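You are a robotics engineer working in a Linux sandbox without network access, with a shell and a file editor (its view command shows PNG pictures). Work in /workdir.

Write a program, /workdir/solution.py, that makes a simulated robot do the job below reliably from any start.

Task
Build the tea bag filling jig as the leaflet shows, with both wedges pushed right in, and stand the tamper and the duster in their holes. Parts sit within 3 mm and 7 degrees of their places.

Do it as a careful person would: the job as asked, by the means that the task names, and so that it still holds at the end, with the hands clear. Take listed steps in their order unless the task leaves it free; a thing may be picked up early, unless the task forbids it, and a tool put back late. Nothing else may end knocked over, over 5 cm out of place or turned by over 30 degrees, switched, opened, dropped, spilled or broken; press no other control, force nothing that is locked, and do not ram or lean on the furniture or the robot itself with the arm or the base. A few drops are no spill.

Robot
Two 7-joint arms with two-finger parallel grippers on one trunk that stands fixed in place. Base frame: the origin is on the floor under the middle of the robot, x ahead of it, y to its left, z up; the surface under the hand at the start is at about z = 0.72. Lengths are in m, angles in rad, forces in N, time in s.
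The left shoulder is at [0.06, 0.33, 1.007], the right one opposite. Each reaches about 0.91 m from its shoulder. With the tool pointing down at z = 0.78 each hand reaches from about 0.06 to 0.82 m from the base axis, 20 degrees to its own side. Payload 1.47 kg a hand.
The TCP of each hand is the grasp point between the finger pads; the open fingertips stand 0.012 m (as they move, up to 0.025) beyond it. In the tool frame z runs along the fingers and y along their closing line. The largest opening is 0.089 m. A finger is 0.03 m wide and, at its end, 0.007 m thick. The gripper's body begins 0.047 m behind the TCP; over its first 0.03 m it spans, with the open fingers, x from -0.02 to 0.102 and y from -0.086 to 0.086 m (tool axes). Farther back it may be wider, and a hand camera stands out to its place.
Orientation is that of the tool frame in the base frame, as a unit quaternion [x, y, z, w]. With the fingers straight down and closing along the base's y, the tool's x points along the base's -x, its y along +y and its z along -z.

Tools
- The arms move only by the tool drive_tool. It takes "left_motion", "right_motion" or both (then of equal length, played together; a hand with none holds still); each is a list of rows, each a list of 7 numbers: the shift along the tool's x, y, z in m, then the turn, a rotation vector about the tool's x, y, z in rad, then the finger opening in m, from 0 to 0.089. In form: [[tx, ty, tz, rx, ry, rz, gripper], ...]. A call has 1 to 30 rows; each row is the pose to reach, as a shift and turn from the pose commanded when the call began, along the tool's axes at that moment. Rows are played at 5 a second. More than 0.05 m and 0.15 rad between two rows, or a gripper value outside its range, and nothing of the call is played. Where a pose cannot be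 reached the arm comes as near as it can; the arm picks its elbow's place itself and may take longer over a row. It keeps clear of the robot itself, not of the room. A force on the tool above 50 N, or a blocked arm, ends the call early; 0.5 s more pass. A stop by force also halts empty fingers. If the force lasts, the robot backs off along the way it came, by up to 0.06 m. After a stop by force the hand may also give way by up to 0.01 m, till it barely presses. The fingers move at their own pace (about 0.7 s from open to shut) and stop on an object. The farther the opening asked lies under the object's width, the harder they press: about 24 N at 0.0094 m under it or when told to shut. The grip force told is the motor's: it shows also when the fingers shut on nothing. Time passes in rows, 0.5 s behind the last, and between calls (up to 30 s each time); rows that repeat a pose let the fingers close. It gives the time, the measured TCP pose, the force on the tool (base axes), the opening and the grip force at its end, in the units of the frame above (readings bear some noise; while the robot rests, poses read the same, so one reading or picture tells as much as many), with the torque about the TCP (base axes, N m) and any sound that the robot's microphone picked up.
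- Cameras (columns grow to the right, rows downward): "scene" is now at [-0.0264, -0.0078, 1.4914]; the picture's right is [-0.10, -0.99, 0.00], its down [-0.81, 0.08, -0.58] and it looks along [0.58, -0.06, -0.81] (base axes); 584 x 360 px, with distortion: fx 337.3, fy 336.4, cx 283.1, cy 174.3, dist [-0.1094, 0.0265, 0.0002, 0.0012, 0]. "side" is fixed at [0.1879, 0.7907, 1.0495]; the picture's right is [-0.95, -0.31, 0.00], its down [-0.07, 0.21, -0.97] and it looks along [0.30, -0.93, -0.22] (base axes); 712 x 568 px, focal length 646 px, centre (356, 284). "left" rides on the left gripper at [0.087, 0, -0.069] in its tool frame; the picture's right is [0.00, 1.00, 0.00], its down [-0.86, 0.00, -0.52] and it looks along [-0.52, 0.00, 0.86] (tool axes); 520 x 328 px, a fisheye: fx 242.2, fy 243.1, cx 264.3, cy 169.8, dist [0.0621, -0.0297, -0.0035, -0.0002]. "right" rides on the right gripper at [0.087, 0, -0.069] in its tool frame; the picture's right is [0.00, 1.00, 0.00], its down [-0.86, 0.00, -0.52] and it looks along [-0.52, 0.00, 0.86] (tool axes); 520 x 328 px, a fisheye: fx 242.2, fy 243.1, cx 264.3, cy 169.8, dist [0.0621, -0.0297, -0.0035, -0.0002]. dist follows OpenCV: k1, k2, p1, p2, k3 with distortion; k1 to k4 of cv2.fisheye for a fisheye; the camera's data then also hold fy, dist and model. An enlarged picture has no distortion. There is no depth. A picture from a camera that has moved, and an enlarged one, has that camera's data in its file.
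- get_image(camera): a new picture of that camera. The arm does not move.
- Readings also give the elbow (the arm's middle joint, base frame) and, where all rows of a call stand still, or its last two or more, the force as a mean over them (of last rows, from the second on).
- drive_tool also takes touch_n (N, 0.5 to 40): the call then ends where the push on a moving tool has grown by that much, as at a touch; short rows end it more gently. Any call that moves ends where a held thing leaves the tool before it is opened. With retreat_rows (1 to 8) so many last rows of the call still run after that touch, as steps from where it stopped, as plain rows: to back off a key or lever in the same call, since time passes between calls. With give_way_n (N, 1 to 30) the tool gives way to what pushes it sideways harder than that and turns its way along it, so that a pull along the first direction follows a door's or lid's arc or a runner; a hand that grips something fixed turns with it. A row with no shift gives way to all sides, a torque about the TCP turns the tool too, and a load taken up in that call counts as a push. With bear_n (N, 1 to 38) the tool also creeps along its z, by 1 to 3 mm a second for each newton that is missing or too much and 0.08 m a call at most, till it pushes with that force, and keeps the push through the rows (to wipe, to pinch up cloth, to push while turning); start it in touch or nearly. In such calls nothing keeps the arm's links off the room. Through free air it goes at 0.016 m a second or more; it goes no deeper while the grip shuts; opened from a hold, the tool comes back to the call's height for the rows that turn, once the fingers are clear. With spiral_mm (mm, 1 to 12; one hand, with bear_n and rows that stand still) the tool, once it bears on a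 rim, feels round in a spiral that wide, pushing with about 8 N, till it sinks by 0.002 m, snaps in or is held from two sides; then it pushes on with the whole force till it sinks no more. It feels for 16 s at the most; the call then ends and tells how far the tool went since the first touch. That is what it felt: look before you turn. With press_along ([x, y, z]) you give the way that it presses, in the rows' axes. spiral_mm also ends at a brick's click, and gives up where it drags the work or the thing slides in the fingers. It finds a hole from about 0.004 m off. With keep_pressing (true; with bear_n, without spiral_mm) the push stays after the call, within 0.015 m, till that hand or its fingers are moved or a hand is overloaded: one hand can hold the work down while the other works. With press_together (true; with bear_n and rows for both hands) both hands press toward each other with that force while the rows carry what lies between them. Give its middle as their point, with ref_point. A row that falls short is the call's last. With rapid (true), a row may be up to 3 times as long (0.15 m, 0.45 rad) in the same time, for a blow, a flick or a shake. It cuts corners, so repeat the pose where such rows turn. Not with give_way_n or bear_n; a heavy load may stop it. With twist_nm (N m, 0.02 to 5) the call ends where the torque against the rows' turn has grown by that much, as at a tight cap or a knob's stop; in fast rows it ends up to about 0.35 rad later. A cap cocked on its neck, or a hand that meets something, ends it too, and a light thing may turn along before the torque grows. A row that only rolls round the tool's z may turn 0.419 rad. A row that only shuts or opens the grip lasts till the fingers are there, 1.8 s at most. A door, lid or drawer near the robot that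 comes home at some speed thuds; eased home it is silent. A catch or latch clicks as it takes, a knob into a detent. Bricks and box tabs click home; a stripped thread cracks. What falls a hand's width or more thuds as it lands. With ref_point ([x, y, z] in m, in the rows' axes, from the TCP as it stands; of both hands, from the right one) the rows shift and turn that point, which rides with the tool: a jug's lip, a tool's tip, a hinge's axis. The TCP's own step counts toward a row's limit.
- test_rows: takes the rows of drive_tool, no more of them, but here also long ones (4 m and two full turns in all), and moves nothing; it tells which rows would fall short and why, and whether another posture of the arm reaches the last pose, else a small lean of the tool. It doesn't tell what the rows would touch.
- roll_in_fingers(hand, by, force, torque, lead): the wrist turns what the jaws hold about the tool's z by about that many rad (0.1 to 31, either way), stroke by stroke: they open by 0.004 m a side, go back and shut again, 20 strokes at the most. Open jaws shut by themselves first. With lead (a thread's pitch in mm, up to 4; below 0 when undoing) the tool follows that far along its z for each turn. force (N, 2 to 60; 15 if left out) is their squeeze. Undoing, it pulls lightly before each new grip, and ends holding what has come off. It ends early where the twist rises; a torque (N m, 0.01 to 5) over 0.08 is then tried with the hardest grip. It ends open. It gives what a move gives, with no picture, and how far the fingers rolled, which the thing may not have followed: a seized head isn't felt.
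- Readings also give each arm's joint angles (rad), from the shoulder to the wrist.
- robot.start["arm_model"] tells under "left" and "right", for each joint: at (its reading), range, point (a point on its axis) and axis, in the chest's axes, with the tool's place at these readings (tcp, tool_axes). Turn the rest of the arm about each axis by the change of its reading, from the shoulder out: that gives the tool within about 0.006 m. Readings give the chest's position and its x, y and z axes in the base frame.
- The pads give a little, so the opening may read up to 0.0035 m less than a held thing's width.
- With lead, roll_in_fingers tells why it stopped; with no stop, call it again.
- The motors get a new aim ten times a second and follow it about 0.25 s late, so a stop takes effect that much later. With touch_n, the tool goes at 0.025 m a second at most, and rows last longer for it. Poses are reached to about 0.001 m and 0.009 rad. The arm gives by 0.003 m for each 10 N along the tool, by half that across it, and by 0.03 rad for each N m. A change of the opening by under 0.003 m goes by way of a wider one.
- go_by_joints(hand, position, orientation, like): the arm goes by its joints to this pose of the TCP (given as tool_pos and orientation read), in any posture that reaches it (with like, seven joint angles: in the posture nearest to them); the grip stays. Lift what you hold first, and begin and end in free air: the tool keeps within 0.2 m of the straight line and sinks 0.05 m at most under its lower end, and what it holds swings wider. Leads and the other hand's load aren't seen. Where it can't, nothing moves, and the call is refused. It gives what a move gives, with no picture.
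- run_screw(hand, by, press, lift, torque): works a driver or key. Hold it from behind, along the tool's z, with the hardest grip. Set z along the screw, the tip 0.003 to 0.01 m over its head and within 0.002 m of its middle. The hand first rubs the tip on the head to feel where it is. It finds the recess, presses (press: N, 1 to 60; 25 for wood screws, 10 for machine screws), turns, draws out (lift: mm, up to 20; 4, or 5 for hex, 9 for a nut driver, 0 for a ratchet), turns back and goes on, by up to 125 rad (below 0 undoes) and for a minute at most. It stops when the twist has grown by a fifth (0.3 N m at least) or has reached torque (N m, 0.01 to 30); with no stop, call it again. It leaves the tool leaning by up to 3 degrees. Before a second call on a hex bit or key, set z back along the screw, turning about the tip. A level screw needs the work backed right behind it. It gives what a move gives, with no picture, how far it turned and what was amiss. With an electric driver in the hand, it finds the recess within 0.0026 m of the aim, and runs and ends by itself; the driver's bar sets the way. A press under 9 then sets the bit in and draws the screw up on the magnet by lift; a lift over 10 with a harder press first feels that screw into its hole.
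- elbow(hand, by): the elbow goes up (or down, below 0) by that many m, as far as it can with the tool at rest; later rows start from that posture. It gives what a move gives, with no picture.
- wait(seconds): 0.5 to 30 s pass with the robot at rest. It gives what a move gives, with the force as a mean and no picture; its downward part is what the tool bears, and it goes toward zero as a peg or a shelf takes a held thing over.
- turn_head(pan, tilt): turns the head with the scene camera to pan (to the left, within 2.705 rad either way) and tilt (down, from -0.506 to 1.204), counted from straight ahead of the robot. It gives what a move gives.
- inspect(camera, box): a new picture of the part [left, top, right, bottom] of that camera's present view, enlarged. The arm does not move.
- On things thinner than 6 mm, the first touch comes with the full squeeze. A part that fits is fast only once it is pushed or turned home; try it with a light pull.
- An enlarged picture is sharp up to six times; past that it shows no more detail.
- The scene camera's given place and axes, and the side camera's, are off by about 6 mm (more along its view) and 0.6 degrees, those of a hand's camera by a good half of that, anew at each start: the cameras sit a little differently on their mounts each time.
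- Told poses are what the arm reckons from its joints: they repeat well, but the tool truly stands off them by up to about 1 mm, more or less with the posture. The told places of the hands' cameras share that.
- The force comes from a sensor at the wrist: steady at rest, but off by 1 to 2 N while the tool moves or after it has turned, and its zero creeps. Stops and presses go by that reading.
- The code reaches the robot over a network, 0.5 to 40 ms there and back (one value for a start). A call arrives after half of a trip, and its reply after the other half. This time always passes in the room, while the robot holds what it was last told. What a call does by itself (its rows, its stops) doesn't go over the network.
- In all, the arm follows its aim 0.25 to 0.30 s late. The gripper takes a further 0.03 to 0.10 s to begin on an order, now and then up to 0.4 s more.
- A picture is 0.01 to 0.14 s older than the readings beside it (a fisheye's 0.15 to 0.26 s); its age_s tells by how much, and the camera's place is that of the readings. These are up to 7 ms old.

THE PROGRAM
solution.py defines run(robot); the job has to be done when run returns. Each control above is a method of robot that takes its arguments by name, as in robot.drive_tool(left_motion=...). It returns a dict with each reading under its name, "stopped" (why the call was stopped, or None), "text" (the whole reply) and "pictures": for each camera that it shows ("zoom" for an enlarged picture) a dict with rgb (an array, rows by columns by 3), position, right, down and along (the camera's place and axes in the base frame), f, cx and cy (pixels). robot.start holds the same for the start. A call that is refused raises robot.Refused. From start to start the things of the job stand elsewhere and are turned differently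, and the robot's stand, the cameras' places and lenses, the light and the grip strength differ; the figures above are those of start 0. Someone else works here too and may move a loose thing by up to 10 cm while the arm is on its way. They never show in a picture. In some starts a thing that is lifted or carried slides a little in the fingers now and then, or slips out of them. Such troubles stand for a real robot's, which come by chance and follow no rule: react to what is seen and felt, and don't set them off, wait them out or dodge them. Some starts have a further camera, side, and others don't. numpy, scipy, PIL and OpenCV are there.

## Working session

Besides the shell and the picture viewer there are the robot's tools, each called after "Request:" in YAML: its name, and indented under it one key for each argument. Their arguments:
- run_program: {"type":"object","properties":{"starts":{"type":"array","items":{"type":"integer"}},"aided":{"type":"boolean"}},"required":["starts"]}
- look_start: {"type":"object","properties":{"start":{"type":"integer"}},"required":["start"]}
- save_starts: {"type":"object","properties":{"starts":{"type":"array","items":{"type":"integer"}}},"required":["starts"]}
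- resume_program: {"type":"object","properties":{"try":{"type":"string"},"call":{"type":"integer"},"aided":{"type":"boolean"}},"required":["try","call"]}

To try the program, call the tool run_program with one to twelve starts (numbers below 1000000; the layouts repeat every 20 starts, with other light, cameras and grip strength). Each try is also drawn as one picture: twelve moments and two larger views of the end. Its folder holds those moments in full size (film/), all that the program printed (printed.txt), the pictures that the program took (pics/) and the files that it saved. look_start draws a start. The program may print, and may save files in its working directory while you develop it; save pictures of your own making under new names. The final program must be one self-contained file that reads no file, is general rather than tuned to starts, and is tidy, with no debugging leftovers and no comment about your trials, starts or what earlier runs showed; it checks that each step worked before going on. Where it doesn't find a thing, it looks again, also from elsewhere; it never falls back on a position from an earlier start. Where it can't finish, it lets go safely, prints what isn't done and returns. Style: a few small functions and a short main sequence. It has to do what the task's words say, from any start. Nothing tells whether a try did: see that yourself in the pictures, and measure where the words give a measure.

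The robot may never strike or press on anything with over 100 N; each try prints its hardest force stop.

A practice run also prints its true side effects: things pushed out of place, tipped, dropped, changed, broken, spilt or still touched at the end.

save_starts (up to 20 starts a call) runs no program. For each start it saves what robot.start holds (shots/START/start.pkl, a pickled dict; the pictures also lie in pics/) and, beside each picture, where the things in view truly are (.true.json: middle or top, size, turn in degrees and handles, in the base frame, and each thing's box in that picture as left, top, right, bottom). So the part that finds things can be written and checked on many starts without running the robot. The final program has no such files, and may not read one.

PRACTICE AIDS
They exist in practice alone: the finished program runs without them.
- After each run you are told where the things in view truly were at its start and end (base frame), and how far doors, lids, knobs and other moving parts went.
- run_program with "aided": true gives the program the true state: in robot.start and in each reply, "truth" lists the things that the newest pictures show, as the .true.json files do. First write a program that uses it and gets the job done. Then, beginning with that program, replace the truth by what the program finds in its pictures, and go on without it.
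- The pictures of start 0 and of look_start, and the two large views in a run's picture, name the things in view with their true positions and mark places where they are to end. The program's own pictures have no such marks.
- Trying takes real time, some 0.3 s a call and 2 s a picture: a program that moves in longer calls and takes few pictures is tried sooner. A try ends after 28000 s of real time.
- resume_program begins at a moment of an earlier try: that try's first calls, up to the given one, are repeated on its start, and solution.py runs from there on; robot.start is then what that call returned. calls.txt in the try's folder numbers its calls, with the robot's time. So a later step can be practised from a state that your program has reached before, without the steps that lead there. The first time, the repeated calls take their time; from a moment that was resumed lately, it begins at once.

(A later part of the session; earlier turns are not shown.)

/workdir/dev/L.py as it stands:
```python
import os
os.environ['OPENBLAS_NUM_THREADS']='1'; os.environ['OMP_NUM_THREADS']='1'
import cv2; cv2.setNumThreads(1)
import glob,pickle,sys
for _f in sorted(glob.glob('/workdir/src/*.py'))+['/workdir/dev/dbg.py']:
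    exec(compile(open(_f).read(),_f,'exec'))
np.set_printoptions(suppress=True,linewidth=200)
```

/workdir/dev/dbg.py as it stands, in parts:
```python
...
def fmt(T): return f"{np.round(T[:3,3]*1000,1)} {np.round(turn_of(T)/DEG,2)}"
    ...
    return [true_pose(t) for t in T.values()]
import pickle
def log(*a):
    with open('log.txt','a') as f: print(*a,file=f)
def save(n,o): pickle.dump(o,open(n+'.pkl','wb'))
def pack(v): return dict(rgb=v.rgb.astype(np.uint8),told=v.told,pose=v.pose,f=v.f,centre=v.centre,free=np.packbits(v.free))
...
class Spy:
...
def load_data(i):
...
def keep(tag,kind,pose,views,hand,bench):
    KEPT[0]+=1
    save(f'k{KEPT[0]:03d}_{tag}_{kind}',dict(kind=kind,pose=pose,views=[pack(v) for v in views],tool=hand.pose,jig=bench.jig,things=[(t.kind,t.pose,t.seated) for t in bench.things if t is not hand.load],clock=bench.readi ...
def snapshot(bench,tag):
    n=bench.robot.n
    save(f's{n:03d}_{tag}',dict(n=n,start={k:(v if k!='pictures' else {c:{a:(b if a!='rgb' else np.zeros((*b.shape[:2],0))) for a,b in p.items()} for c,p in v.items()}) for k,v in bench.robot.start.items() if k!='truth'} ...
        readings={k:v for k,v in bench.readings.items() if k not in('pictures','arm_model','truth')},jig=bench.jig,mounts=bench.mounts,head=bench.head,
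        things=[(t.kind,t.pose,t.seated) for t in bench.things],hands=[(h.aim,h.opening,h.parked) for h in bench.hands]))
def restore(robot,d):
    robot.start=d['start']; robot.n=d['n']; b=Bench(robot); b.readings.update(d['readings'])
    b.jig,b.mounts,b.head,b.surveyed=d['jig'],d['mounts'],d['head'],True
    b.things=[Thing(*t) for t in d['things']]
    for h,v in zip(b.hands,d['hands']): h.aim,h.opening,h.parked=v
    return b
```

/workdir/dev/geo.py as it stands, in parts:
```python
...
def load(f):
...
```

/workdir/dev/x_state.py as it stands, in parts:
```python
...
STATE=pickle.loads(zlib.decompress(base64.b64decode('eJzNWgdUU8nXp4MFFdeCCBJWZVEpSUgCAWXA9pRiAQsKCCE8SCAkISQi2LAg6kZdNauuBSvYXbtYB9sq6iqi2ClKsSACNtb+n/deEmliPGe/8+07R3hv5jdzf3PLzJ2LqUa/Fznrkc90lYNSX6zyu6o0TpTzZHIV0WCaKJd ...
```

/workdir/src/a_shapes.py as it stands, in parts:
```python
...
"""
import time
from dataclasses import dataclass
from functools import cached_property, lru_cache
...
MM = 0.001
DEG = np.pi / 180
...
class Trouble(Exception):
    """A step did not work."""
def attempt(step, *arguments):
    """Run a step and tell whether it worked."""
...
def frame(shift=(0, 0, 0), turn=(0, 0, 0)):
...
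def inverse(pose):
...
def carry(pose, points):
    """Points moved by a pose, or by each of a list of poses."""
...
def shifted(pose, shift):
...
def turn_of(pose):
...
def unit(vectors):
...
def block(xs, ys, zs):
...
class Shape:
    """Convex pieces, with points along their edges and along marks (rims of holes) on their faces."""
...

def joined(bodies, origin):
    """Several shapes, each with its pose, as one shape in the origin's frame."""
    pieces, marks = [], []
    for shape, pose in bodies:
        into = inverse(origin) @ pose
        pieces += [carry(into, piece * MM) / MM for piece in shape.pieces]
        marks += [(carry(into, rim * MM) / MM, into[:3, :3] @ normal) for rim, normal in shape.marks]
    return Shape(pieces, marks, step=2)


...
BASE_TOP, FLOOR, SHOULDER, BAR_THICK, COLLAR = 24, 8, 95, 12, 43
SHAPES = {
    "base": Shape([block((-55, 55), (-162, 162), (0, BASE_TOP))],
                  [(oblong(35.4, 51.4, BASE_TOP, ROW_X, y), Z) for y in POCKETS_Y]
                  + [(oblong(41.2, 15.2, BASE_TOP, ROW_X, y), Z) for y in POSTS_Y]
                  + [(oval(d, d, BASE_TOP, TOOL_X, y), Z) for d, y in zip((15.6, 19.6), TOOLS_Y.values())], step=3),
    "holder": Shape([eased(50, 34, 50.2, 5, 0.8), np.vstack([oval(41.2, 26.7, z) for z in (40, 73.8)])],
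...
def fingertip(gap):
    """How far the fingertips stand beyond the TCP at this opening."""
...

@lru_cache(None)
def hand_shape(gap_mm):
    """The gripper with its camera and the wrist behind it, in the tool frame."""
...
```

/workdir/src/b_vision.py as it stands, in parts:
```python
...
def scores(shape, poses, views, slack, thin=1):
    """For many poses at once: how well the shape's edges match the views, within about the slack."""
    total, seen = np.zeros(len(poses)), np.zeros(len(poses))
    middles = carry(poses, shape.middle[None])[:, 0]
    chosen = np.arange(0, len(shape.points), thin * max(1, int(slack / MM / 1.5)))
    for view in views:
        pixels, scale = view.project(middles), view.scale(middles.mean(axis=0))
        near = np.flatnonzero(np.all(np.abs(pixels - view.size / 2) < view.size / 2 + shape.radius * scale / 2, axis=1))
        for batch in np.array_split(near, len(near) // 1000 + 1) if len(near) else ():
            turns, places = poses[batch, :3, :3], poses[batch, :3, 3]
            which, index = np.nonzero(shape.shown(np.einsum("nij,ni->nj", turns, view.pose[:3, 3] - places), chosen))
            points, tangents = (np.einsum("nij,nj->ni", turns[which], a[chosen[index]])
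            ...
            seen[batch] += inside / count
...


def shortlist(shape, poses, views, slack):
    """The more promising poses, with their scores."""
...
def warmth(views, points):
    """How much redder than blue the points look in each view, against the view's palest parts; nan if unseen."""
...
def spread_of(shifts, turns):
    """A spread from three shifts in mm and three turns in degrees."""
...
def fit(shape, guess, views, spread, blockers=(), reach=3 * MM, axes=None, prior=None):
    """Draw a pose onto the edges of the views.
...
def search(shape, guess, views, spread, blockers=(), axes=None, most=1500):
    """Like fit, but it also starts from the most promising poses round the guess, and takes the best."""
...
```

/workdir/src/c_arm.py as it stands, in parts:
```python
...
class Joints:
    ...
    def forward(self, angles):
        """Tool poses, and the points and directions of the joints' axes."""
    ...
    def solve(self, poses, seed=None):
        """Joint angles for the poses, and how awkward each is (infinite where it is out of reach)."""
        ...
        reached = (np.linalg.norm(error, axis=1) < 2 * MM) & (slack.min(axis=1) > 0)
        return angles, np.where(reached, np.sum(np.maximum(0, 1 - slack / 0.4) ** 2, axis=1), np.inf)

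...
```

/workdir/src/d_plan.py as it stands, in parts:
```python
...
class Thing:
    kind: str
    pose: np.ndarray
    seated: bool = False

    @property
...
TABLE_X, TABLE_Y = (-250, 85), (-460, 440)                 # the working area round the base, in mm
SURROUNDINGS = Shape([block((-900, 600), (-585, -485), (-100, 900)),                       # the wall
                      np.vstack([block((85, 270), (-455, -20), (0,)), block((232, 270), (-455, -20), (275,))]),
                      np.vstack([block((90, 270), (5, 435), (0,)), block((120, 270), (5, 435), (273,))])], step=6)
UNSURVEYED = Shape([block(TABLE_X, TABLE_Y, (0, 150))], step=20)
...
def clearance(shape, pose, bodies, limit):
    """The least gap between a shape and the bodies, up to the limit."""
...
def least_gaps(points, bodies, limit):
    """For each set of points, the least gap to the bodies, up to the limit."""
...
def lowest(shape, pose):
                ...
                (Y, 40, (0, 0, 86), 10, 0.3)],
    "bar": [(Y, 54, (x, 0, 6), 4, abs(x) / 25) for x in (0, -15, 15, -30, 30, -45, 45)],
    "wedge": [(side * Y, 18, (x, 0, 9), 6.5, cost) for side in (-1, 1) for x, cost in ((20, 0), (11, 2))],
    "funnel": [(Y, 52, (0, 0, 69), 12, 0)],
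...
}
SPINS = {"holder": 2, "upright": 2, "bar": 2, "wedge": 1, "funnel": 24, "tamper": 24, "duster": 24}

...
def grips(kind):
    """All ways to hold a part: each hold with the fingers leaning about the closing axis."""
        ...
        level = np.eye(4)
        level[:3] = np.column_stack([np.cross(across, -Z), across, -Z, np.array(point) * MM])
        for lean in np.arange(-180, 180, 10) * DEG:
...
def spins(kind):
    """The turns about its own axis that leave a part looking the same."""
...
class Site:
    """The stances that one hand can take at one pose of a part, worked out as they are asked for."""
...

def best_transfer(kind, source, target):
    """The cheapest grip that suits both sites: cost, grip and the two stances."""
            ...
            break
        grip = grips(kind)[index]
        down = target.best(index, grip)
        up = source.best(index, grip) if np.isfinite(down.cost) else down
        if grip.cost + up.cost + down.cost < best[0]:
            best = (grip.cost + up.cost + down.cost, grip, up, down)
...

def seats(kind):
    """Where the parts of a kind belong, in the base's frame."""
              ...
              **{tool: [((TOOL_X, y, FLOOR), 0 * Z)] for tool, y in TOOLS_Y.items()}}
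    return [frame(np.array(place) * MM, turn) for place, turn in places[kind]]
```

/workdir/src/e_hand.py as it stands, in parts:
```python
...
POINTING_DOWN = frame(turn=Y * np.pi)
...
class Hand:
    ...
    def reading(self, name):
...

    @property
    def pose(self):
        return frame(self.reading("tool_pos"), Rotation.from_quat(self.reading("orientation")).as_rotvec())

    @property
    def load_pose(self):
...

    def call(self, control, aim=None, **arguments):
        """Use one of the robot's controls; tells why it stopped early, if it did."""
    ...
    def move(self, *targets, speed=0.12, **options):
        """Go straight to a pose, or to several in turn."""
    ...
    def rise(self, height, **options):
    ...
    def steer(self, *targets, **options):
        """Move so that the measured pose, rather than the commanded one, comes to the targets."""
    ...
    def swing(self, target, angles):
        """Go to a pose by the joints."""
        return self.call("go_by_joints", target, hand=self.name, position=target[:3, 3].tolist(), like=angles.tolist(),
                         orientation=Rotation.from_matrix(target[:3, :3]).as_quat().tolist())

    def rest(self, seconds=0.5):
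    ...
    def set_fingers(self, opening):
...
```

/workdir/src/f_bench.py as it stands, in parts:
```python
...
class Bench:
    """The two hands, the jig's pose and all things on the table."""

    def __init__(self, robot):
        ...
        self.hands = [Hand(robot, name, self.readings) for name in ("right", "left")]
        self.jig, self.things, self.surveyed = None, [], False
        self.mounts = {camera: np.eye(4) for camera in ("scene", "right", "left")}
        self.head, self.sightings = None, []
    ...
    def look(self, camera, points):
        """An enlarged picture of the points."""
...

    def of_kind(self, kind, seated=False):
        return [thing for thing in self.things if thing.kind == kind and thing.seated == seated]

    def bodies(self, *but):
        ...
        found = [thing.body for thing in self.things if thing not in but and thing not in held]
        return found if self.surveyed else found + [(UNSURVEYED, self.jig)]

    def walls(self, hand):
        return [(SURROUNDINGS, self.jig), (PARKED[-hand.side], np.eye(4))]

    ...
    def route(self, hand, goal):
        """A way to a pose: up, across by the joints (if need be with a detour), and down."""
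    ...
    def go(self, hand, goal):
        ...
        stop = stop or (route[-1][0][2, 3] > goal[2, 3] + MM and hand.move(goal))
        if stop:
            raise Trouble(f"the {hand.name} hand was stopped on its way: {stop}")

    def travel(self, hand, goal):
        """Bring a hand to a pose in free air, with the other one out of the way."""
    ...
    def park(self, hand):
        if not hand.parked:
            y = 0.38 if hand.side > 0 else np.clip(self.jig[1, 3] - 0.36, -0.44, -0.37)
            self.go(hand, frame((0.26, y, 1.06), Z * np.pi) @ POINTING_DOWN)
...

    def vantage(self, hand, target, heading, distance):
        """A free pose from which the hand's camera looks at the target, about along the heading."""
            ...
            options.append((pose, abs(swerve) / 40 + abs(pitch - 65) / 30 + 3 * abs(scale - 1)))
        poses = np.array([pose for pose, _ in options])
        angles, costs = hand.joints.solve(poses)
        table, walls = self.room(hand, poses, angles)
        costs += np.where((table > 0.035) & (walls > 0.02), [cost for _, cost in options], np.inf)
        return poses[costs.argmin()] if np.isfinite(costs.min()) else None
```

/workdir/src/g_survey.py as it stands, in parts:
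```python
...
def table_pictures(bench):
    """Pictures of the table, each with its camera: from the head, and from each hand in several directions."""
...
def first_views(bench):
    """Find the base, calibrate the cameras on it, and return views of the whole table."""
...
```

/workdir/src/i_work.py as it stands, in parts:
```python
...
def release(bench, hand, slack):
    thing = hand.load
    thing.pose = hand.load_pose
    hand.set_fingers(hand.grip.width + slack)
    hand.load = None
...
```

```bash
cd /workdir; python - <<'E'
def edit(p,*pairs):
    s=open(p).read()
    for a,b in pairs:
        assert a in s,(p,a)
        s=s.replace(a,b)
    open(p,'w').write(s)
edit('src/a_shapes.py',('''def joined(bodies, origin):
    """Several shapes, each with its pose, as one shape in the origin's frame."""
    pieces, marks = [], []
    for shape, pose in bodies:
        into = inverse(origin) @ pose
        pieces += [carry(into, piece * MM) / MM for piece in shape.pieces]
        marks += [(carry(into, rim * MM) / MM, into[:3, :3] @ normal) for rim, normal in shape.marks]
    return Shape(pieces, marks, step=2)''','''def joined(bodies):
    """Several shapes, each with its pose, as one shape."""
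    pieces, marks = [], []
    for shape, pose in bodies:
        pieces += [carry(pose, piece * MM) / MM for piece in shape.pieces]
        marks += [(carry(pose, rim * MM) / MM, pose[:3, :3] @ normal) for rim, normal in shape.marks]
    return Shape(pieces, marks)'''))
edit('src/b_vision.py',("shape.radius * scale / 2, axis=1))","shape.radius * scale, axis=1))"))
edit('src/c_arm.py',('''        return angles, np.where(reached, np.sum(np.maximum(0, 1 - slack / 0.4) ** 2, axis=1), np.inf)''',
'''        awkward = np.sum(np.maximum(0, 1 - slack / 0.4) ** 2, axis=1) + 2 * np.maximum(0, angles[:, 0] - 0.6)
        return angles, np.where(reached, awkward, np.inf)'''))
edit('src/d_plan.py',('''    seated: bool = False
''','''    locked: bool = False
'''),
('''    "bar": [(Y, 54, (x, 0, 6), 4, abs(x) / 25) for x in (0, -15, 15, -30, 30, -45, 45)],
    "wedge": [(side * Y, 18, (x, 0, 9), 6.5, cost) for side in (-1, 1) for x, cost in ((20, 0), (11, 2))],''',
'''    "bar": [(Y, 54, (x, 0, 6), 4, abs(x) / 25) for x in (*range(-45, 46, 15), -170, -120, 120, 170)],
    "wedge": [(side * across, 18, (x, 0, 9), 6.5, cost) for side in (-1, 1)
              for across, x, cost in ((Y, 20, 0), (Y, 11, 2), (Z, 11, 2))],'''),
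('''SPINS = {''','''LIFTING_COST = 3                             # a grip that costs more is only good for sliding a part
SPINS = {'''),
('''        level[:3] = np.column_stack([np.cross(across, -Z), across, -Z, np.array(point) * MM])''',
'''        down = -X if across[2] else -Z
        level[:3] = np.column_stack([np.cross(across, down), across, down, np.array(point) * MM])'''),
('''def best_transfer(kind, source, target):''','''def best_transfer(kind, source, target, lifting):'''),
('''        grip = grips(kind)[index]
''','''        grip = grips(kind)[index]
        if lifting and grip.cost > LIFTING_COST:
            continue
'''),
('''def seats(kind):''','''@lru_cache(None)
def seats(kind):'''),
('''    return [frame(np.array(place) * MM, turn) for place, turn in places[kind]]
''','''    return [frame(np.array(place) * MM, turn) for place, turn in places.get(kind, ())]


def sits(kind, pose, seat):
    """Whether a part is in its seat; a wedge counts once its tip has entered the tenon."""
    change, middle = inverse(seat) @ pose, SHAPES[kind].middle
    shift = carry(change, middle) - middle
    if kind == "wedge":
        shift[0] -= np.clip(shift[0], 0, 12 * MM)
    turn = np.abs(turn_of(change @ spins(kind))[:, 2]).min() * (SPINS[kind] <= 2)
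    return np.linalg.norm(shift) < 3.5 * MM and change[2, 2] > np.cos(6 * DEG) and turn < 9 * DEG


# The ways in which a part can lie besides standing: the direction in the part that then points down.
FALLEN = {"holder": (X, Y, Z), "upright": (X, Y), "wedge": (X, Y, -Y, Z), "funnel": ((61, 0, -18), Z),
          "tamper": ((74, 0, -4),), "duster": (X,)}


@lru_cache(None)
def rests(kind):
    """The poses in which a part can rest on the plane z = 0, with its middle over the origin; standing first."""
    found = []
    for down in unit(np.array([-Z, *FALLEN.get(kind, ())])):
        pose = frame(turn=np.arccos(-down[2]) * (unit(np.cross(down, -Z)) if abs(down[2]) < 0.99 else Y))
        found.append(shifted(pose, -np.r_[carry(pose, SHAPES[kind].middle)[:2], lowest(SHAPES[kind], pose)]))
    return found
'''))
edit('src/e_hand.py',('''        """Go to a pose by the joints."""
        return self.call("go_by_joints", target, hand=self.name, position=target[:3, 3].tolist(), like=angles.tolist(),
                         orientation=Rotation.from_matrix(target[:3, :3]).as_quat().tolist())
''','''        """Go to a pose by the joints or, where that is refused, along the same path by rows."""
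        try:
            return self.call("go_by_joints", target, hand=self.name, position=target[:3, 3].tolist(), like=angles.tolist(),
                             orientation=Rotation.from_matrix(target[:3, :3]).as_quat().tolist())
        except self.robot.Refused:
            path = self.joints.forward(np.linspace(self.reading("joint angles"), angles, 13))[0]
            stops = (self.move(*poses, speed=0.15) for poses in np.split(path[1:], 4))
            return next(filter(None, stops), None) or self.move(target)
'''),
('''    def call(self,''','''    @property
    def holding(self):
        return self.load is not None and abs(self.reading("finger_gap") + MM - self.grip.width) < 4 * MM

    def call(self,'''))
edit('src/f_bench.py',('''        self.jig, self.things, self.surveyed = None, [], False
''','''        self.jig = self.table = None
        self.things, self.surveyed = [], False
'''),
('''    """The two hands, the jig's pose and all things on the table."""''','''    """The two hands and all things on the table.  jig is the base's pose; table is where it stood at first."""'''),
('''    def of_kind(self, kind, seated=False):
        return [thing for thing in self.things if thing.kind == kind and thing.seated == seated]
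''','''    def of_kind(self, *kinds):
        return [thing for thing in self.things if thing.kind in kinds]

    def seated(self, thing):
        return any(sits(thing.kind, thing.pose, self.jig @ seat) for seat in seats(thing.kind))

    def loose(self, *kinds):
        return [thing for thing in self.of_kind(*kinds) if not self.seated(thing)]
'''),
("[(UNSURVEYED, self.jig)]","[(UNSURVEYED, self.table)]"),("[(SURROUNDINGS, self.jig),","[(SURROUNDINGS, self.table),"),
("np.clip(self.jig[1, 3] - 0.36","np.clip(self.table[1, 3] - 0.36"),
('''        if stop:
            raise Trouble(f"the {hand.name} hand was stopped on its way: {stop}")''','''        if stop:
            raise Trouble(f"the {hand.name} hand was stopped on its way ({stop})")
        if np.abs(hand.pose - goal).max() > 0.03:
            raise Trouble(f"the {hand.name} hand did not get to its goal")'''),
('''        poses = np.array([pose for pose, _ in options])
        angles, costs = hand.joints.solve(poses)
        table, walls = self.room(hand, poses, angles)
        costs += np.where((table > 0.035) & (walls > 0.02), [cost for _, cost in options], np.inf)
        return poses[costs.argmin()] if np.isfinite(costs.min()) else None''',
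'''        costs = self.awkwardness(hand, [pose for pose, _ in options], 0.035) + [cost for _, cost in options]
        return options[costs.argmin()][0] if np.isfinite(costs.min()) else None'''),
('''    def vantage(''','''    def awkwardness(self, hand, poses, gap):
        """How awkward each pose is; infinite where it is out of reach or leaves less than the gap to things."""
        angles, costs = hand.joints.solve(np.array(poses))
        table, walls = self.room(hand, np.array(poses), angles)
        return np.where((table > gap) & (walls > 0.015), costs, np.inf)

    def vantage('''))
E
cat > src/h_find.py <<'E'


# ---------------------------------------------------------------- finding the things

WOOD, BLUE, RED, BROWN, GREY = (0.3, 1.0), (-2, -0.25), (0.7, 2), (0.12, 0.8), (-0.15, 0.15)     # ranges of warmth

# For each kind: how many there are, the turn after which it looks the same, its colour, and points (mm) that show it.
LOOKS = {
    "bar": (1, 180, WOOD, [(0, 0, 11), *block((-165, -62, 62, 165), (-20, 20), (11,))]),
    "tool rack": (1, 360, WOOD, [(0, 0, 23), *block((-22, 22), (-100, -55, 58, 100), (23,))]),
    "funnel rack": (1, 90, WOOD, [(0, 0, 29), *block((-52, 52), (-20, 20), (29,)), *block((-20, 20), (-52, 52), (29,))]),
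    "upright": (2, 180, WOOD, [(0, 0, 90), (0, 0, 121), *block((0,), (-14, 14), (35, 85))]),
    "holder": (4, 180, BLUE, [(0, 0, 10), *block((-19, 19), (-11, 11), (10,))]),
    "duster": (1, 0, RED, [(0, 0, 45), (0, 0, 32)]),
    "tamper": (1, 0, BROWN, [(0, 0, 82), (0, 0, 55)]),
    "funnel": (4, 0, GREY, [(0, 0, 65), (0, 0, 45)]),
    "wedge": (2, 360, BROWN, [(10, 0, 10), (15, 0, 6), (-5, 0, 5)]),
}
RACK_PLACES = {"upright": [("tool rack", (0, y, 4), np.pi / 2) for y in (85, 30)],
               "tamper": [("tool rack", (0, -25, 4), 0)], "duster": [("tool rack", (0, -80, 4), 0)],
               "funnel": [("funnel rack", place, 0) for place in block((-42, 42), (-42, 42), (4,))]}
ON_THE_TABLE = spread_of((10, 10, 0.5), (0.3, 0.3, 12))


def coloured(views, points, colour):
    """The share of sightings in which each set of points has the colour."""
    tints = warmth(views, points)
    return np.sum((tints > colour[0]) & (tints < colour[1]), axis=(0, 2)) / (np.isfinite(tints).sum(axis=(0, 2)) + 0.1)


def candidates(bench, kind, views, step, rest):
    """Poses on the table at which the views' colours allow a thing of this kind to rest in this way."""
    _, period, colour, cores = LOOKS[kind]
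    cores, least = np.array(cores) * MM, {BLUE: 0.35, WOOD: 0.7}.get(colour, 0.6)
    core = carry(rest, cores[0])
    spots = product(np.arange(*TABLE_X, step / MM), np.arange(*TABLE_Y, step / MM), [core[2] / MM])
    spots = carry(bench.table, np.array(list(spots))[:, None] * MM)
    spots = spots[(coloured(views, spots, colour) > 0.7 * least) & (least_gaps(spots, bench.bodies(), 0.01) > 2 * MM)]
    period = max(period, 1) if abs(rest[2, 2]) > 0.99 else 360
    turns = np.arange(0, period * DEG, min(1.2 * step / SHAPES[kind].radius, 15 * DEG))
    poses = np.repeat([[frame(turn=Z * turn) @ shifted(rest, -core) for turn in turns]], len(spots), axis=0)
    poses[:, :, :3, 3] += spots
    poses = poses.reshape(-1, 4, 4)
    return poses[coloured(views, carry(poses, cores), colour) > least] if len(poses) else poses


def mark_of(shape, match, views):
    """How far the views bear a match out, from 0 to 2."""
    return scores(shape, match.pose[None], views, 2.5 * MM)[0] + match.quality


def matches_among(bench, shape, poses, views, step, count):
    """Fits that start from the most promising poses, each with its mark."""
    poses, marks = shortlist(shape, poses, views, step)
    middles, found = carry(poses, shape.middle[None])[:, 0], []
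    while len(found) < count and np.any(marks > 0.15):
        best = marks.argmax()
        marks[np.linalg.norm(middles - middles[best], axis=1) < max(0.015, 0.25 * shape.radius)] = 0
        match = fit(shape, poses[best], views, ON_THE_TABLE, bench.bodies(), 1.2 * step)
        found.append((mark_of(shape, match, views), match.pose))
    return found


def find(bench, kind, views, ways, earlier=()):
    """Add the best matches of a kind that rest in one of these ways and do not run into what is known."""
    shape, missing = SHAPES[kind], LOOKS[kind][0] - len(bench.of_kind(kind))
    step = 0.008 if shape.radius > 0.08 else 0.005
    places = [rack.pose @ frame(np.array(place) * MM, Z * turn)
              for name, place, turn in RACK_PLACES.get(kind, ()) for rack in bench.of_kind(name)]
    matches = matches_among(bench, shape, np.array([*places, *earlier]).reshape(-1, 4, 4), views, step, 8)
    for rest in ways:
        matches += matches_among(bench, shape, candidates(bench, kind, views, step, rest), views, step, 2 * missing + 3)
    for mark, pose in sorted(matches, key=lambda pair: -pair[0]):
        dots = carry(pose, shape.dots)
        room = least_gaps(dots[None, dots[:, 2] > carry(pose, shape.middle)[2]], bench.bodies(), 0.01)[0]
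        log("   find", kind, round(mark, 2), round(room * 1000), fmt(inverse(bench.jig) @ pose))  #dev
        if len(bench.of_kind(kind)) < LOOKS[kind][0] and mark > 0.95 and room > -4 * MM:
            bench.things.append(Thing(kind, pose))


def survey(bench):
    """Find everything for the first time."""
    views = first_views(bench)
    keep_survey(bench, views)  #dev
    bench.things, bench.surveyed = [Thing("base", bench.jig)], True
    for kind in LOOKS:
        find(bench, kind, views, rests(kind)[:1])


def follow_base(bench, views):
    """Move the jig, with all that is seated in it, to where the views show its base."""
    jig = [thing for thing in bench.things if thing.kind == "base" or bench.seated(thing)]
    for reach in (4, 50):
        match = search(SHAPES["base"], bench.jig, views, spread_of((reach, reach, 0.3), (0.05, 0.05, 0.5 + reach / 6)),
                       [thing.body for thing in jig[1:]] if reach < 10 else (), most=5000)
        log("   base", round(match.quality, 2), fmt(inverse(bench.jig) @ match.pose))  #dev
        if match.quality > 0.6:
            for thing in jig:
                thing.pose = match.pose @ inverse(bench.jig) @ thing.pose
            bench.jig = match.pose
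            return


def take_stock(bench):
    """Look over the whole table again: keep what is still in its place and seek the rest, standing or fallen."""
    bench.surveyed = False
    views = [view for _, view in table_pictures(bench)]
    keep_survey(bench, views)  #dev
    bench.surveyed, lost = True, []
    follow_base(bench, views)
    for thing in bench.things[1:]:
        match = fit(SHAPES[thing.kind], thing.pose, views, spread_of((2, 2, 1), (1, 1, 2)), bench.bodies(thing))
        log("   stock", thing.kind, bench.seated(thing), round(match.quality, 2), round(mark_of(SHAPES[thing.kind], match, views), 2), fmt(inverse(thing.pose) @ match.pose))  #dev
        thing.pose = match.pose
        if match.quality < (0.55 if bench.seated(thing) else 0.72):
            lost.append(thing)
    bench.things = [thing for thing in bench.things if thing not in lost]
    for kind, (count, *_) in LOOKS.items():
        if len(bench.of_kind(kind)) < count:
            find(bench, kind, views, rests(kind), [thing.pose for thing in lost if thing.kind == kind])
E
cat > src/i_plan.py <<'E'


# ---------------------------------------------------------------- choosing what to move, and how

ORDER = ("holder", "upright", "bar", "wedge", "funnel", "tamper", "duster")


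@dataclass
class Plan:
    cost: float
    hand: Hand
    thing: Thing
    grip: Grip
    up: Stance
    down: Stance


def sites(bench, thing, pose, fetching):
    """For each hand, its stances for taking a thing from a pose or for leaving it there."""
    sizes = (0.08, (16 * MM, 9 * MM), 12 * MM) if fetching else (0.05, (6 * MM,), 6 * MM)
    return [Site(hand.joints, thing.kind, pose, bench.bodies(thing), bench.walls(hand), bench.jig[2, 3], *sizes)
            for hand in bench.hands]


def cheapest(plans):
    return min(filter(None, plans), key=lambda plan: plan.cost, default=None)


def transfer(bench, thing, sources, targets, lifting=True):
    """The best plan for moving a thing between two lists of sites, or None."""
    found = [(hand, *best_transfer(thing.kind, source, target, lifting))
             for hand, source, target in zip(bench.hands, sources, targets)]
    return cheapest(Plan(cost, hand, thing, *rest) for hand, cost, *rest in found if np.isfinite(cost))


def direct(bench, thing, pose, lifting=True):
    return transfer(bench, thing, sites(bench, thing, thing.pose, True), sites(bench, thing, pose, False), lifting)


def free_places(bench, thing, count):
    """The roomiest places on the table, well apart."""
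    places = carry(bench.table, block(range(-170, 41, 10), range(-350, 351, 10), (0,)) * MM)
    bodies = bench.bodies(thing) + [(SURROUNDINGS, bench.table)]
    marks = least_gaps(places[:, None] + np.array([Z * 0.01, Z * 0.07]), bodies, 0.1)
    roomy, found = marks > SHAPES[thing.kind].radius * 0.7 + 0.01, []
    marks -= 0.05 * np.linalg.norm(places - thing.middle, axis=1)
    while len(found) < count and roomy.any():
        found.append(places[roomy][marks[roomy].argmax()])
        roomy &= np.linalg.norm(places - found[-1], axis=1) > 0.08
    return found


def spots(bench, thing, place, rest):
    """The poses in which a thing can rest at a place in one way."""
    headings = 8 if rest[2, 2] < 0.99 else max(1, 8 // SPINS[thing.kind])
    poses = [frame(place, Z * k * np.pi / 4) @ rest for k in range(headings)]
    return [pose for pose in poses if clearance(SHAPES[thing.kind], pose, bench.bodies(thing), 0.01) > 8 * MM]


def stopover(bench, thing, goal=None, ways=1):
    """A plan that takes a thing to a free spot on the table, from where it can go on to the goal."""
    sources, targets = sites(bench, thing, thing.pose, True), goal is not None and sites(bench, thing, goal, False)
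    for rest, place in product(rests(thing.kind)[:ways], free_places(bench, thing, 3)):
        plans = []
        for spot in spots(bench, thing, place, rest):
            plan = transfer(bench, thing, sources, sites(bench, thing, spot, False))
            onward = plan and (transfer(bench, thing, sites(bench, thing, spot, True), targets) if targets else plan)
            if onward:
                plans.append(replace(plan, cost=plan.cost + onward.cost))
        if plans:
            return cheapest(plans)
    return None


def slide(bench, thing, goal):
    """A plan that slides a thing a little, to where it can be taken to the goal."""
    targets = sites(bench, thing, goal, False)
    for shift in (-0.012, -0.007, 0.012, -0.02):
        pose = shifted(thing.pose, X * shift)
        if (clearance(SHAPES[thing.kind], pose, bench.bodies(thing), 0.01) > 3 * MM
                and transfer(bench, thing, sites(bench, thing, pose, True), targets)):
            return direct(bench, thing, pose, lifting=False)
    return None


def make_way(bench, things, goal):
    """Plans, or None, for a first move that helps one of the things to the goal, the plainest first."""
    for thing in things:
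        yield slide(bench, thing, goal) if thing.kind == "bar" else stopover(bench, thing, goal, len(rests(thing.kind)))
    for thing in things:
        if thing.pose[2, 2] < 0:
            for place in free_places(bench, thing, 1):
                yield stopover(bench, thing, shifted(rests(thing.kind)[0], place), len(rests(thing.kind)))
    gaps = {other: min(clearance(*other.body, [thing.body], 0.1) for thing in things if thing is not other)
            for other in bench.loose(*ORDER) if other.kind != "bar" and things != [other]}
    for other in sorted(gaps, key=gaps.get):
        if gaps[other] < 0.08:
            yield stopover(bench, other)
E
git -C /workdir status >/dev/null 2>&1; rm src/i_work.py; cat > src/j_work.py <<'E'


# ---------------------------------------------------------------- picking a part up and setting it in

DEPTHS = {"bar": 32 * MM, "wedge": 21 * MM, "funnel": COLLAR * MM}      # how far a part goes in, if not 16 mm
CARRIERS = {"bar": ("base", "upright"), "wedge": ("upright", "bar"), "funnel": ("upright", "bar")}     # else the base
IN_THE_FINGERS = spread_of((4, 1, 4), (0.7, 5, 0.7))                    # how a part may slide, in the tool frame
PINCHED = 32 * MM                                                       # a tenon with a wedge's head against it


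def around(kind, pose, margin):
    shape = SHAPES[kind]
    return carry(pose, block(*np.c_[shape.low - margin, shape.high + margin]))


def pick(bench, plan):
    hand, thing = plan.hand, plan.thing
    hand.set_fingers(plan.grip.width + plan.up.slack)
    bench.travel(hand, shifted(plan.up.tool, Z * 0.07))
    hand.rest()
    view = bench.look(hand.name, around(thing.kind, plan.up.part, 0.015))
    match = search(SHAPES[thing.kind], plan.up.part, [view], spread_of((3, 3, 0.7), (0.4, 0.4, 3)), bench.bodies(thing))
    keep("pick", thing.kind, match.pose, [view], hand, bench)  #dev
    log("pick", thing.kind, hand.name, "moved", fmt(inverse(plan.up.part) @ match.pose), round(match.quality, 2), round(match.seen, 2))  #dev
    if match.quality < 0.6:
        raise Trouble(f"the {thing.kind} is not where it was")
    thing.pose = match.pose
    if hand.steer(thing.pose @ plan.grip.tool, touch_n=5):
        raise Trouble(f"the fingers met something on the way to the {thing.kind}")
    hand.set_fingers(plan.grip.width - 12 * MM)
    hand.load, hand.grip, hand.grasp = thing, plan.grip, inverse(plan.grip.tool)
    if not hand.holding:
        raise Trouble(f"the fingers did not close on the {thing.kind}")


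@lru_cache(None)
def carrier_shape(kinds):
    return joined([(SHAPES[kind], seat) for kind in kinds for seat in seats(kind) or [np.eye(4)]])


def close_views(bench, hand, thing, pose, seat):
    """Views of a thing near its seat from the hand and the head, their poses corrected by what carries the seat."""
    kinds = CARRIERS.get(thing.kind, ("base",))
    points = np.vstack([around(thing.kind, pose, 0.01), around(thing.kind, seat, 0.03)])
    blockers = bench.bodies(thing, *bench.of_kind(*kinds)) + [(SHAPES[thing.kind], pose)]
    spread = spread_of((1.6, 4 if thing.kind == "wedge" else 1.6, 1.6), (0.2, 0.2, 0.2))
    hand.rest()
    views = [bench.look(camera, points) for camera in (hand.name, "scene")]
    matches = [search(carrier_shape(kinds), bench.jig, [view], spread, blockers, frame(seat[:3, 3])) for view in views]
    for view, match in zip(views, matches):
        log("  reg", fmt(inverse(frame(seat[:3, 3])) @ match.pose @ inverse(bench.jig) @ frame(seat[:3, 3])), round(match.quality, 2), round(match.seen, 2))  #dev
        if match.quality > 0.5:
            view.pose = bench.jig @ inverse(match.pose) @ view.pose
    if max(match.quality for match in matches) < 0.5:
        raise Trouble("the jig is not where it was")
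    return views


def sight_load(bench, hand, views, tool):
    """Measure how the part sits in the fingers; tool is the hand's pose as the views have it."""
    thing = hand.load
    match = search(SHAPES[thing.kind], tool @ hand.grasp, views, IN_THE_FINGERS, bench.bodies(), tool, most=3000)
    keep("held", thing.kind, match.pose, views, hand, bench)  #dev
    log("  held", fmt(inverse(tool) @ match.pose @ inverse(hand.grasp)), round(match.quality, 2), round(match.seen, 2))  #dev
    if match.quality < 0.5 or not hand.holding:
        raise Trouble(f"the {thing.kind} is not seen in the hand")
    hand.grasp = inverse(tool) @ match.pose


def sight_seat(bench, hand, seat):
    """Measure the part in the hand against its seat; gives the seat's pose as the arm reckons it."""
    views = close_views(bench, hand, hand.load, hand.load_pose, seat)
    correction = views[0].pose @ inverse(views[0].told @ bench.mounts[hand.name])
    sight_load(bench, hand, views, correction @ hand.pose)
    log("  vs seat", fmt(inverse(seat) @ correction @ hand.load_pose))  #dev
    return inverse(correction) @ seat


def insert(bench, hand, seat):
    """Line the part up with its seat and slip it in by touch, backing out and looking again if it catches."""
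    kind = hand.load.kind
    depth = DEPTHS.get(kind, 16 * MM)
    out, end, force, lift = (seat[:3, 0], 7 * MM, 3, 0.5 * MM) if kind == "wedge" else (Z, -3 * MM, 6, 0)

    def tool(aim, short, above=0.0):
        return shifted(aim, out * short + Z * (above + lift)) @ inverse(hand.grasp)

    bench.travel(hand, tool(seat, depth + 3 * MM, 0.02))
    hand.steer(tool(sight_seat(bench, hand, seat), depth + 3 * MM, 0.006), touch_n=force)
    for _ in range(5):
        aim = sight_seat(bench, hand, seat)
        hand.steer(tool(aim, depth + 3 * MM), touch_n=force)
        hand.steer(tool(aim, depth + 0.5 * MM), tool(aim, end), speed=0.02, touch_n=force)
        aim = sight_seat(bench, hand, seat)
        if sits(kind, hand.load_pose, aim):
            return
        short = (hand.load_pose - aim)[:3, 3] @ out
        log("  CAUGHT", kind, round(short * 1000, 1))  #dev
        hand.move(shifted(hand.aim, out * max(depth + 7 * MM - short, 4 * MM)), touch_n=2 * force)
    raise Trouble(f"the {kind} does not go in")


def set_down(bench, hand, spot):
    """Put the part in the hand on the table by touch."""
    bench.travel(hand, shifted(spot, Z * 0.025) @ inverse(hand.grasp))
    hand.rest()
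    sight_load(bench, hand, [bench.look(hand.name, around(hand.load.kind, hand.load_pose, 0.015))], hand.pose)
    if not hand.steer(*(shifted(spot, Z * height) @ inverse(hand.grasp) for height in (0.008, -0.008)), touch_n=3):
        raise Trouble(f"the {hand.load.kind} does not meet the table")


def release(hand, slack):
    hand.load.pose = hand.load_pose
    hand.set_fingers(hand.grip.width + slack)
    hand.load = None
    hand.rise(0.08, speed=0.08)


def confirm(bench, hand, thing, seat):
    """See that a part has stayed in its seat."""
    wedge = thing.kind == "wedge"
    guess = seat @ frame(X * 8 * MM * (wedge and not thing.locked))
    views = close_views(bench, hand, thing, guess, seat)
    spread = spread_of((5 if wedge else 1.5, 1.5, 2), (1, 1, 1.5))
    match = search(SHAPES[thing.kind], guess, views, spread, bench.bodies(thing), guess)
    keep("seated", thing.kind, match.pose, views, hand, bench)  #dev
    log("  seated", fmt(inverse(seat) @ match.pose), round(match.quality, 2), round(match.seen, 2))  #dev
    thing.pose = match.pose
    if match.quality < 0.55 or not sits(thing.kind, thing.pose, seat):
        raise Trouble(f"the {thing.kind} is not in its seat")


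def bring(bench, kind, seat):
    """Set a part of this kind into the seat or, if none can be taken there as things stand, make way for one."""
    things = bench.loose(kind)
    if not things:
        raise Trouble(f"no {kind} is to be seen")
    plan = cheapest(direct(bench, thing, seat) for thing in things)
    log("PLAN", kind, fmt(inverse(bench.jig) @ seat), plan and (plan.hand.name, round(plan.cost, 2)))  #dev
    if plan:
        pick(bench, plan)
        insert(bench, plan.hand, plan.down.part)
        release(plan.hand, plan.down.slack)
        confirm(bench, plan.hand, plan.thing, plan.down.part)
        return
    plan = next(filter(None, make_way(bench, things, seat)), None)
    if plan is None:
        raise Trouble(f"there is no way to bring a {kind} to its seat")
    log("MAKE WAY", plan.thing.kind, plan.hand.name, round(plan.cost, 2), fmt(inverse(bench.jig) @ plan.up.part), fmt(inverse(bench.jig) @ plan.down.part))  #dev
    pick(bench, plan)
    if plan.thing.kind == "bar":
        plan.hand.move(shifted(plan.hand.aim, (plan.down.part - plan.up.part)[:3, 3]), speed=0.015, touch_n=8)
    else:
        set_down(bench, plan.hand, plan.down.part)
    release(plan.hand, plan.down.slack)


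def pinch_home(bench, wedge, seat):
    """Squeeze the wedge's head against the tenon, so that no force goes into the loose base."""
    short = np.clip((inverse(seat) @ wedge.pose)[0, 3], 0, 0.02)
    middle = seat @ frame((3.5 * MM, 0, 11.5 * MM + fingertip(PINCHED)))
    options = [(bench.awkwardness(hand, [shifted(pose, Z * 0.03)], 0)[0] + 0.5 * hand.parked, hand, pose)
               for hand in bench.hands for pose in (middle @ frame(turn=Z * turn * DEG) @ POINTING_DOWN for turn in (-90, 90))]
    cost, hand, pose = min(options, key=lambda option: option[0])
    if not np.isfinite(cost):
        raise Trouble("the wedge is out of reach")
    log("PINCH", hand.name, round(short * 1000, 1))  #dev
    hand.set_fingers(PINCHED + short + 14 * MM)
    bench.travel(hand, shifted(pose, seat[:3, 0] * short / 2 + Z * 0.03))
    if hand.steer(shifted(pose, seat[:3, 0] * short / 2), touch_n=4):
        raise Trouble("the fingers met something on the way to the wedge")
    for share in (0.35, 0):
        hand.opening = PINCHED + 2 * share * short
        hand.steer(shifted(pose, seat[:3, 0] * share * short), speed=0.005)
    hand.set_fingers(0)
    hand.rest()
    wedge.locked = abs(hand.reading("finger_gap") - PINCHED) < 1.5 * MM
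    hand.set_fingers(PINCHED + 18 * MM)
    hand.rise(0.06, speed=0.08)
    confirm(bench, hand, wedge, seat)
    if not wedge.locked:
        raise Trouble("the wedge is not right in")
E
cat > src/k_main.py <<'E'


# ---------------------------------------------------------------- the job

SETBACKS, STEPS = 12, 60                     # the most that the program goes through


def open_steps(bench):
    """What is still to do, in the leaflet's order: a name, a function and its arguments."""
    for kind in ORDER:
        for seat in (bench.jig @ seat for seat in seats(kind)):
            thing = next((thing for thing in bench.of_kind(kind) if sits(kind, thing.pose, seat)), None)
            if thing is None:
                yield f"{kind} to be set in", bring, kind, seat
            elif kind == "wedge" and not thing.locked:
                yield "wedge to be pushed right in", pinch_home, thing, seat


def put_aside(bench, hand):
    """Set the part in the hand down on a free spot, in a way that the present grip allows."""
    thing = hand.load
    thing.pose = hand.load_pose
    poses = [spot for rest, place in product(rests(thing.kind), free_places(bench, thing, 3))
             for spot in spots(bench, thing, place, rest)]
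    tools = [shifted(pose, Z * 0.025) @ inverse(hand.grasp) for pose in poses]
    costs = bench.awkwardness(hand, tools, 0.02) + [10 * (1 + tool[2, 2]) for tool in tools] if poses else [np.inf]
    set_down(bench, hand, poses[np.argmin(costs)] if np.isfinite(np.min(costs)) else thing.origin)


def free_hands(bench):
    """Leave nothing in the hands, and lift them clear."""
    for hand in bench.hands:
        if hand.holding:
            attempt(put_aside, bench, hand)
        if hand.holding:
            hand.rise(-0.2, touch_n=3)
        if hand.load:
            release(hand, 10 * MM)


def build(bench):
    """Work through the leaflet, taking stock after each setback and at the end."""
    setbacks, checked = 0, False
    for _ in range(STEPS):
        step = next(open_steps(bench), None)
        if (step is None and checked) or setbacks == SETBACKS:
            break
        if step: snapshot(bench, step[0].split()[0])  #dev
        checked = step is None
        if checked or not attempt(step[1], bench, *step[2:]):
            setbacks += not checked
            free_hands(bench)
            attempt(take_stock, bench)


def run(robot):
    robot = Spy(robot)  #dev
    bench = Bench(robot)
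    if "STATE" in globals(): bench = restore(robot, STATE)  #dev
    if bench.surveyed or attempt(survey, bench):
        build(bench)
        for hand in bench.hands:
            attempt(bench.park, hand)
    undone = [step[0] for step in open_steps(bench)] if bench.things else ["everything"]
    print("Not done: " + ", ".join(undone) + "." if undone else "The jig is built.")
E
python - <<'E'
def edit(p,*pairs):
    s=open(p).read()
    for a,b in pairs:
        assert a in s,(p,a)
        s=s.replace(a,b)
    open(p,'w').write(s)
edit('/workdir/src/a_shapes.py',("import time\nfrom dataclasses import dataclass","from dataclasses import dataclass, replace"))
edit('/workdir/src/k_main.py',('''    thing.pose = hand.load_pose
    poses =''','''    poses ='''),("else thing.origin)","else thing.pose)"))
edit('/workdir/dev/dbg.py',("import pickle\ndef log","import pickle,time\ndef log"),("[(t.kind,t.pose,t.seated) for t in bench.things if","[(t.kind,t.pose,t.locked) for t in bench.things if"),
("things=[(t.kind,t.pose,t.seated) for t in bench.things],","table=bench.table,things=[(t.kind,t.pose,t.locked) for t in bench.things],"),
("b.things=[Thing(*t) for t in d['things']]","b.things=[Thing(*t) for t in d['things']]; b.table=d.get('table',b.jig)"))
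open('/workdir/dev/dbg.py','a').write('''def keep_survey(bench,views):
    save(f'v{bench.robot.n:03d}',dict(jig=bench.jig,table=bench.table,views=[pack(v) for v in views],things=[(t.kind,t.pose,t.locked) for t in bench.things]))
def offline(d):
    class R:
        n=0
    return restore(R(),d)
''')
E
echo "log=lambda *a: print(*a) if DEBUG else None" >> dev/L.py
cat > dev/t18.py <<'E'
exec(open('/workdir/dev/L.py').read())
# plan whole builds offline from the true layouts, including routes
class Fake:
    Refused=KeyError
for i in map(int,sys.argv[1:]):
    st=pickle.load(open(f'shots/{i}/start.pkl','rb')); R=Fake(); R.start=st
    b=Bench(R); b.jig,vs=load_data(i); b.table=b.jig; b.surveyed=True; b.things=[Thing('base',b.jig)]
    if os.path.exists(f'data/things{i}.pkl'): b.things=[Thing(*t) for t in pickle.load(open(f'data/things{i}.pkl','rb'))]
    else:
        for kind in LOOKS: find(b,kind,vs,rests(kind)[:1])
        pickle.dump([(t.kind,t.pose) for t in b.things],open(f'data/things{i}.pkl','wb'))
    out=[]; t0=time.time()
    for n in range(25):
        step=next(open_steps(b),None)
        if step is None: break
        if step[1] is pinch_home: step[2].locked=True; continue
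        kind,seat=step[2:]; things=b.loose(kind)
        plan=cheapest(direct(b,t,seat) for t in things); tag=''
        if not plan:
            t=time.time(); plan=next(filter(None,make_way(b,things,seat)),None); tag=f'WAY({time.time()-t:.0f}s)'
            if not plan: out.append('STUCK '+kind); break
        h=plan.hand; s=f"{tag}{plan.thing.kind[:2]}{h.name[0].upper()}{plan.cost:.1f}"
        h.aim=plan.up.tool; b.readings[h.name+'_joint angles']=h.joints.solve(h.aim[None])[0][0]; b.readings[h.name+'_finger_gap']=plan.grip.width
        h.load,h.grasp=plan.thing,inverse(plan.grip.tool); k=plan.thing.kind
        goal=shifted(plan.down.tool,Z*0.025) if tag else shifted(plan.down.tool,Z*0.02+(seat[:3,0] if k=='wedge' else Z)*(DEPTHS.get(k,0.016)+0.003))
        if not(tag and k=='bar'):
            try:
                r=b.route(h,goal); s+='v'*(len(r)-2)+(f"^{max(p[2,3] for p,_ in r)-0.72:.2f}" if len(r)>2 else '')
            except Trouble: s+='NOROUTE'
        h.load=None; plan.thing.pose=plan.down.part; out.append(s)
    print(i,*out,f'{time.time()-t0:.0f}s',flush=True)
E
(python dev/t18.py 0 1 2 3 4 5 6 7 8 9 > /tmp/a.txt 2>&1 & python dev/t18.py 10 11 12 13 14 15 16 17 18 19 > /tmp/b.txt 2>&1; wait); cat /tmp/a.txt /tmp/b.txt
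```

```text
0 hoR0.0 hoR0.1 hoR0.2 hoR0.1 upR0.0 upR0.0 baR0.1v^0.33 weR1.7 WAY(22s)fuL0.4 weL1.6 fuR0.3 fuR0.3 fuL0.2 fuL0.2 taR0.0 duR0.3v^0.32 47s
1 hoR0.0 hoR0.0 hoR0.1 hoR0.1 upR0.0 upR0.0 baR1.0v^0.32 weR2.0 weL1.5 fuR0.3 fuR0.4 fuL0.2 fuL1.3 taR0.0 duR0.3 37s
2 hoR0.1 hoR0.5 hoR2.2 WAY(4s)hoR0.6 hoR0.2 upR0.2 upR0.4 WAY(4s)fuR1.2v^0.22 WAY(3s)baL7.2 baL0.5 WAY(4s)weL1.9 weR1.6 weL1.7 fuR0.0 fuL0.0v^0.30 fuL0.0 fuL0.0 taR0.1 duR0.3 56s
3 hoR0.0 hoR0.1 hoR0.1 hoR2.7 upR0.0 upR0.1 baR2.6 weR1.8 weL1.6 fuR0.4v^0.32 fuR0.4 fuL0.2 fuL0.0 taR0.0 duR0.3 31s
4 hoR0.1 hoR0.1 hoR0.1 hoR0.3 upR0.0 upR0.2 baR0.2 weR3.0 weL5.6 fuR0.2 fuR0.5 fuL0.3 fuL0.1 taR0.0 duR0.4 23s
5 hoR0.0 hoR0.0 hoR0.1 hoR1.1 upR0.0 upR0.2 baR2.5 weR3.3 weL1.4 fuR0.4 fuL0.8 fuL0.4NOROUTE fuL0.2 taR0.0 duR0.3 23s
6 hoR0.1 hoR0.1 hoR0.2 hoR2.2v^0.52 upR0.0 upR0.9v^0.32 baR1.4 weR1.9 weL1.5 fuR0.2 fuL0.2 fuL0.1v^0.33 fuL0.0 taR0.0 duR0.2 22s
7 hoR0.0 hoR0.1 hoR0.1 hoR2.9 upR0.0 upR0.4v^0.31 WAY(4s)baR7.0 baR0.1v^0.32 weR3.3 weL1.9 fuL0.2v^0.27 fuL0.0 fuL0.0 fuL0.0 taR0.1 duR0.2 38s
8 hoR0.0 hoR0.0 hoR0.0 hoR0.1 upR0.0 upR0.3v^0.23 baR1.0v^0.32 WAY(4s)weL3.2 weR1.5 WAY(5s)weR2.9 weR1.5 fuR0.2 fuR0.3 fuL0.2 fuL0.0 taR0.0 duR0.3 34s
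9 hoR0.0 hoR0.0 hoR0.2 WAY(2s)hoR1.1 hoR0.2 upR0.0 upR0.2 baR1.8v^0.62 weR2.3v^0.22 WAY(3s)weR3.4 weL3.0 fuR0.0 fuR0.4 fuL1.6 fuL0.9v^0.29 taR0.2 duR0.3 27s
10 hoR0.0 hoR0.0 hoR0.2 hoR1.6v^0.31 upR0.0 upR0.9v^0.22 baR0.6v^0.25 WAY(3s)weL1.9 weR1.8 weL2.7 fuL0.7 fuL0.2 fuL0.1v^0.46 fuL0.0 taR0.0 duR0.2 35s
11 hoR0.2 hoR0.1 hoR0.6 hoR1.0 upR0.0 upR0.8v^0.35 baR0.1 weR1.9 weL1.5 fuR0.8v^0.36 fuR0.9 fuL0.4v^0.33 fuR2.0 taR0.0 duR0.3 34s
12 hoR0.0 hoR0.1 hoR0.4 WAY(3s)hoR0.7 hoR0.1 upR0.0 upR0.1 baR0.0 weR1.8 weL3.4 fuR0.6 fuL0.2 fuL0.0 fuL0.0 taR0.0 duR0.3 33s
13 hoR0.0 hoR0.1 hoR0.2 hoR0.3 upR0.0 upR0.2 baR0.2v^0.32 weR2.3 weL1.6 fuR0.4 fuL0.4 fuL0.2 fuL0.0 taR0.0 duR0.4 30s
14 hoR0.1 hoR0.2 hoR0.5 WAY(5s)hoR1.9v^0.22 hoR0.4v^0.16 upR0.0 upR0.9v^0.22 baR3.1 WAY(23s)weL2.9 weR1.6 WAY(18s)fuL0.0 weL2.2 fuR0.3 fuL0.2 fuL0.1v^0.36 fuL0.0 taR0.0 duR0.2 72s
15 hoR0.0 hoR0.1 hoR0.1 hoR4.0 upR0.0 upR0.4 baL0.1 WAY(2s)weL2.0 weR1.8 weL1.6 fuL0.2 fuL0.0v^0.29 fuL0.0 fuL0.1 taR0.1 duR0.2 32s
16 hoR0.0 hoR0.1 hoR0.7 WAY(2s)hoR0.4 hoR0.0 upR0.0 upR0.2 baR0.8v^0.20 weR1.4 WAY(18s)fuL0.4 weL1.6 fuR0.0 fuR0.1 fuL0.7 fuL0.3 taR0.0 duR0.3 43s
17 hoR0.0 hoR0.5 hoR0.7 hoR0.8 upR0.0 upR0.2 WAY(4s)baL7.5 baR0.9 weR1.8 weL1.4 fuR0.1 fuR0.3 fuL0.4 fuL0.2 taR0.0 duR0.3 32s
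18 hoR0.0 hoR0.1 hoR0.5 hoR1.2 upR0.0v^0.23 upR0.1 baR0.1v^0.32 weR2.0 weL1.6 fuL0.4 fuL0.2v^0.25 fuL0.1 fuL0.2 taR0.0 duR0.3 28s
19 hoR0.0 hoR0.0 hoR0.4 hoR1.9 upR0.0 upR0.2 baR0.0 WAY(4s)weL6.3 weR1.5 weL1.4 fuR0.5 fuR0.8 fuL0.4NOROUTE fuL2.1 taR0.0 duR0.3 33s
```

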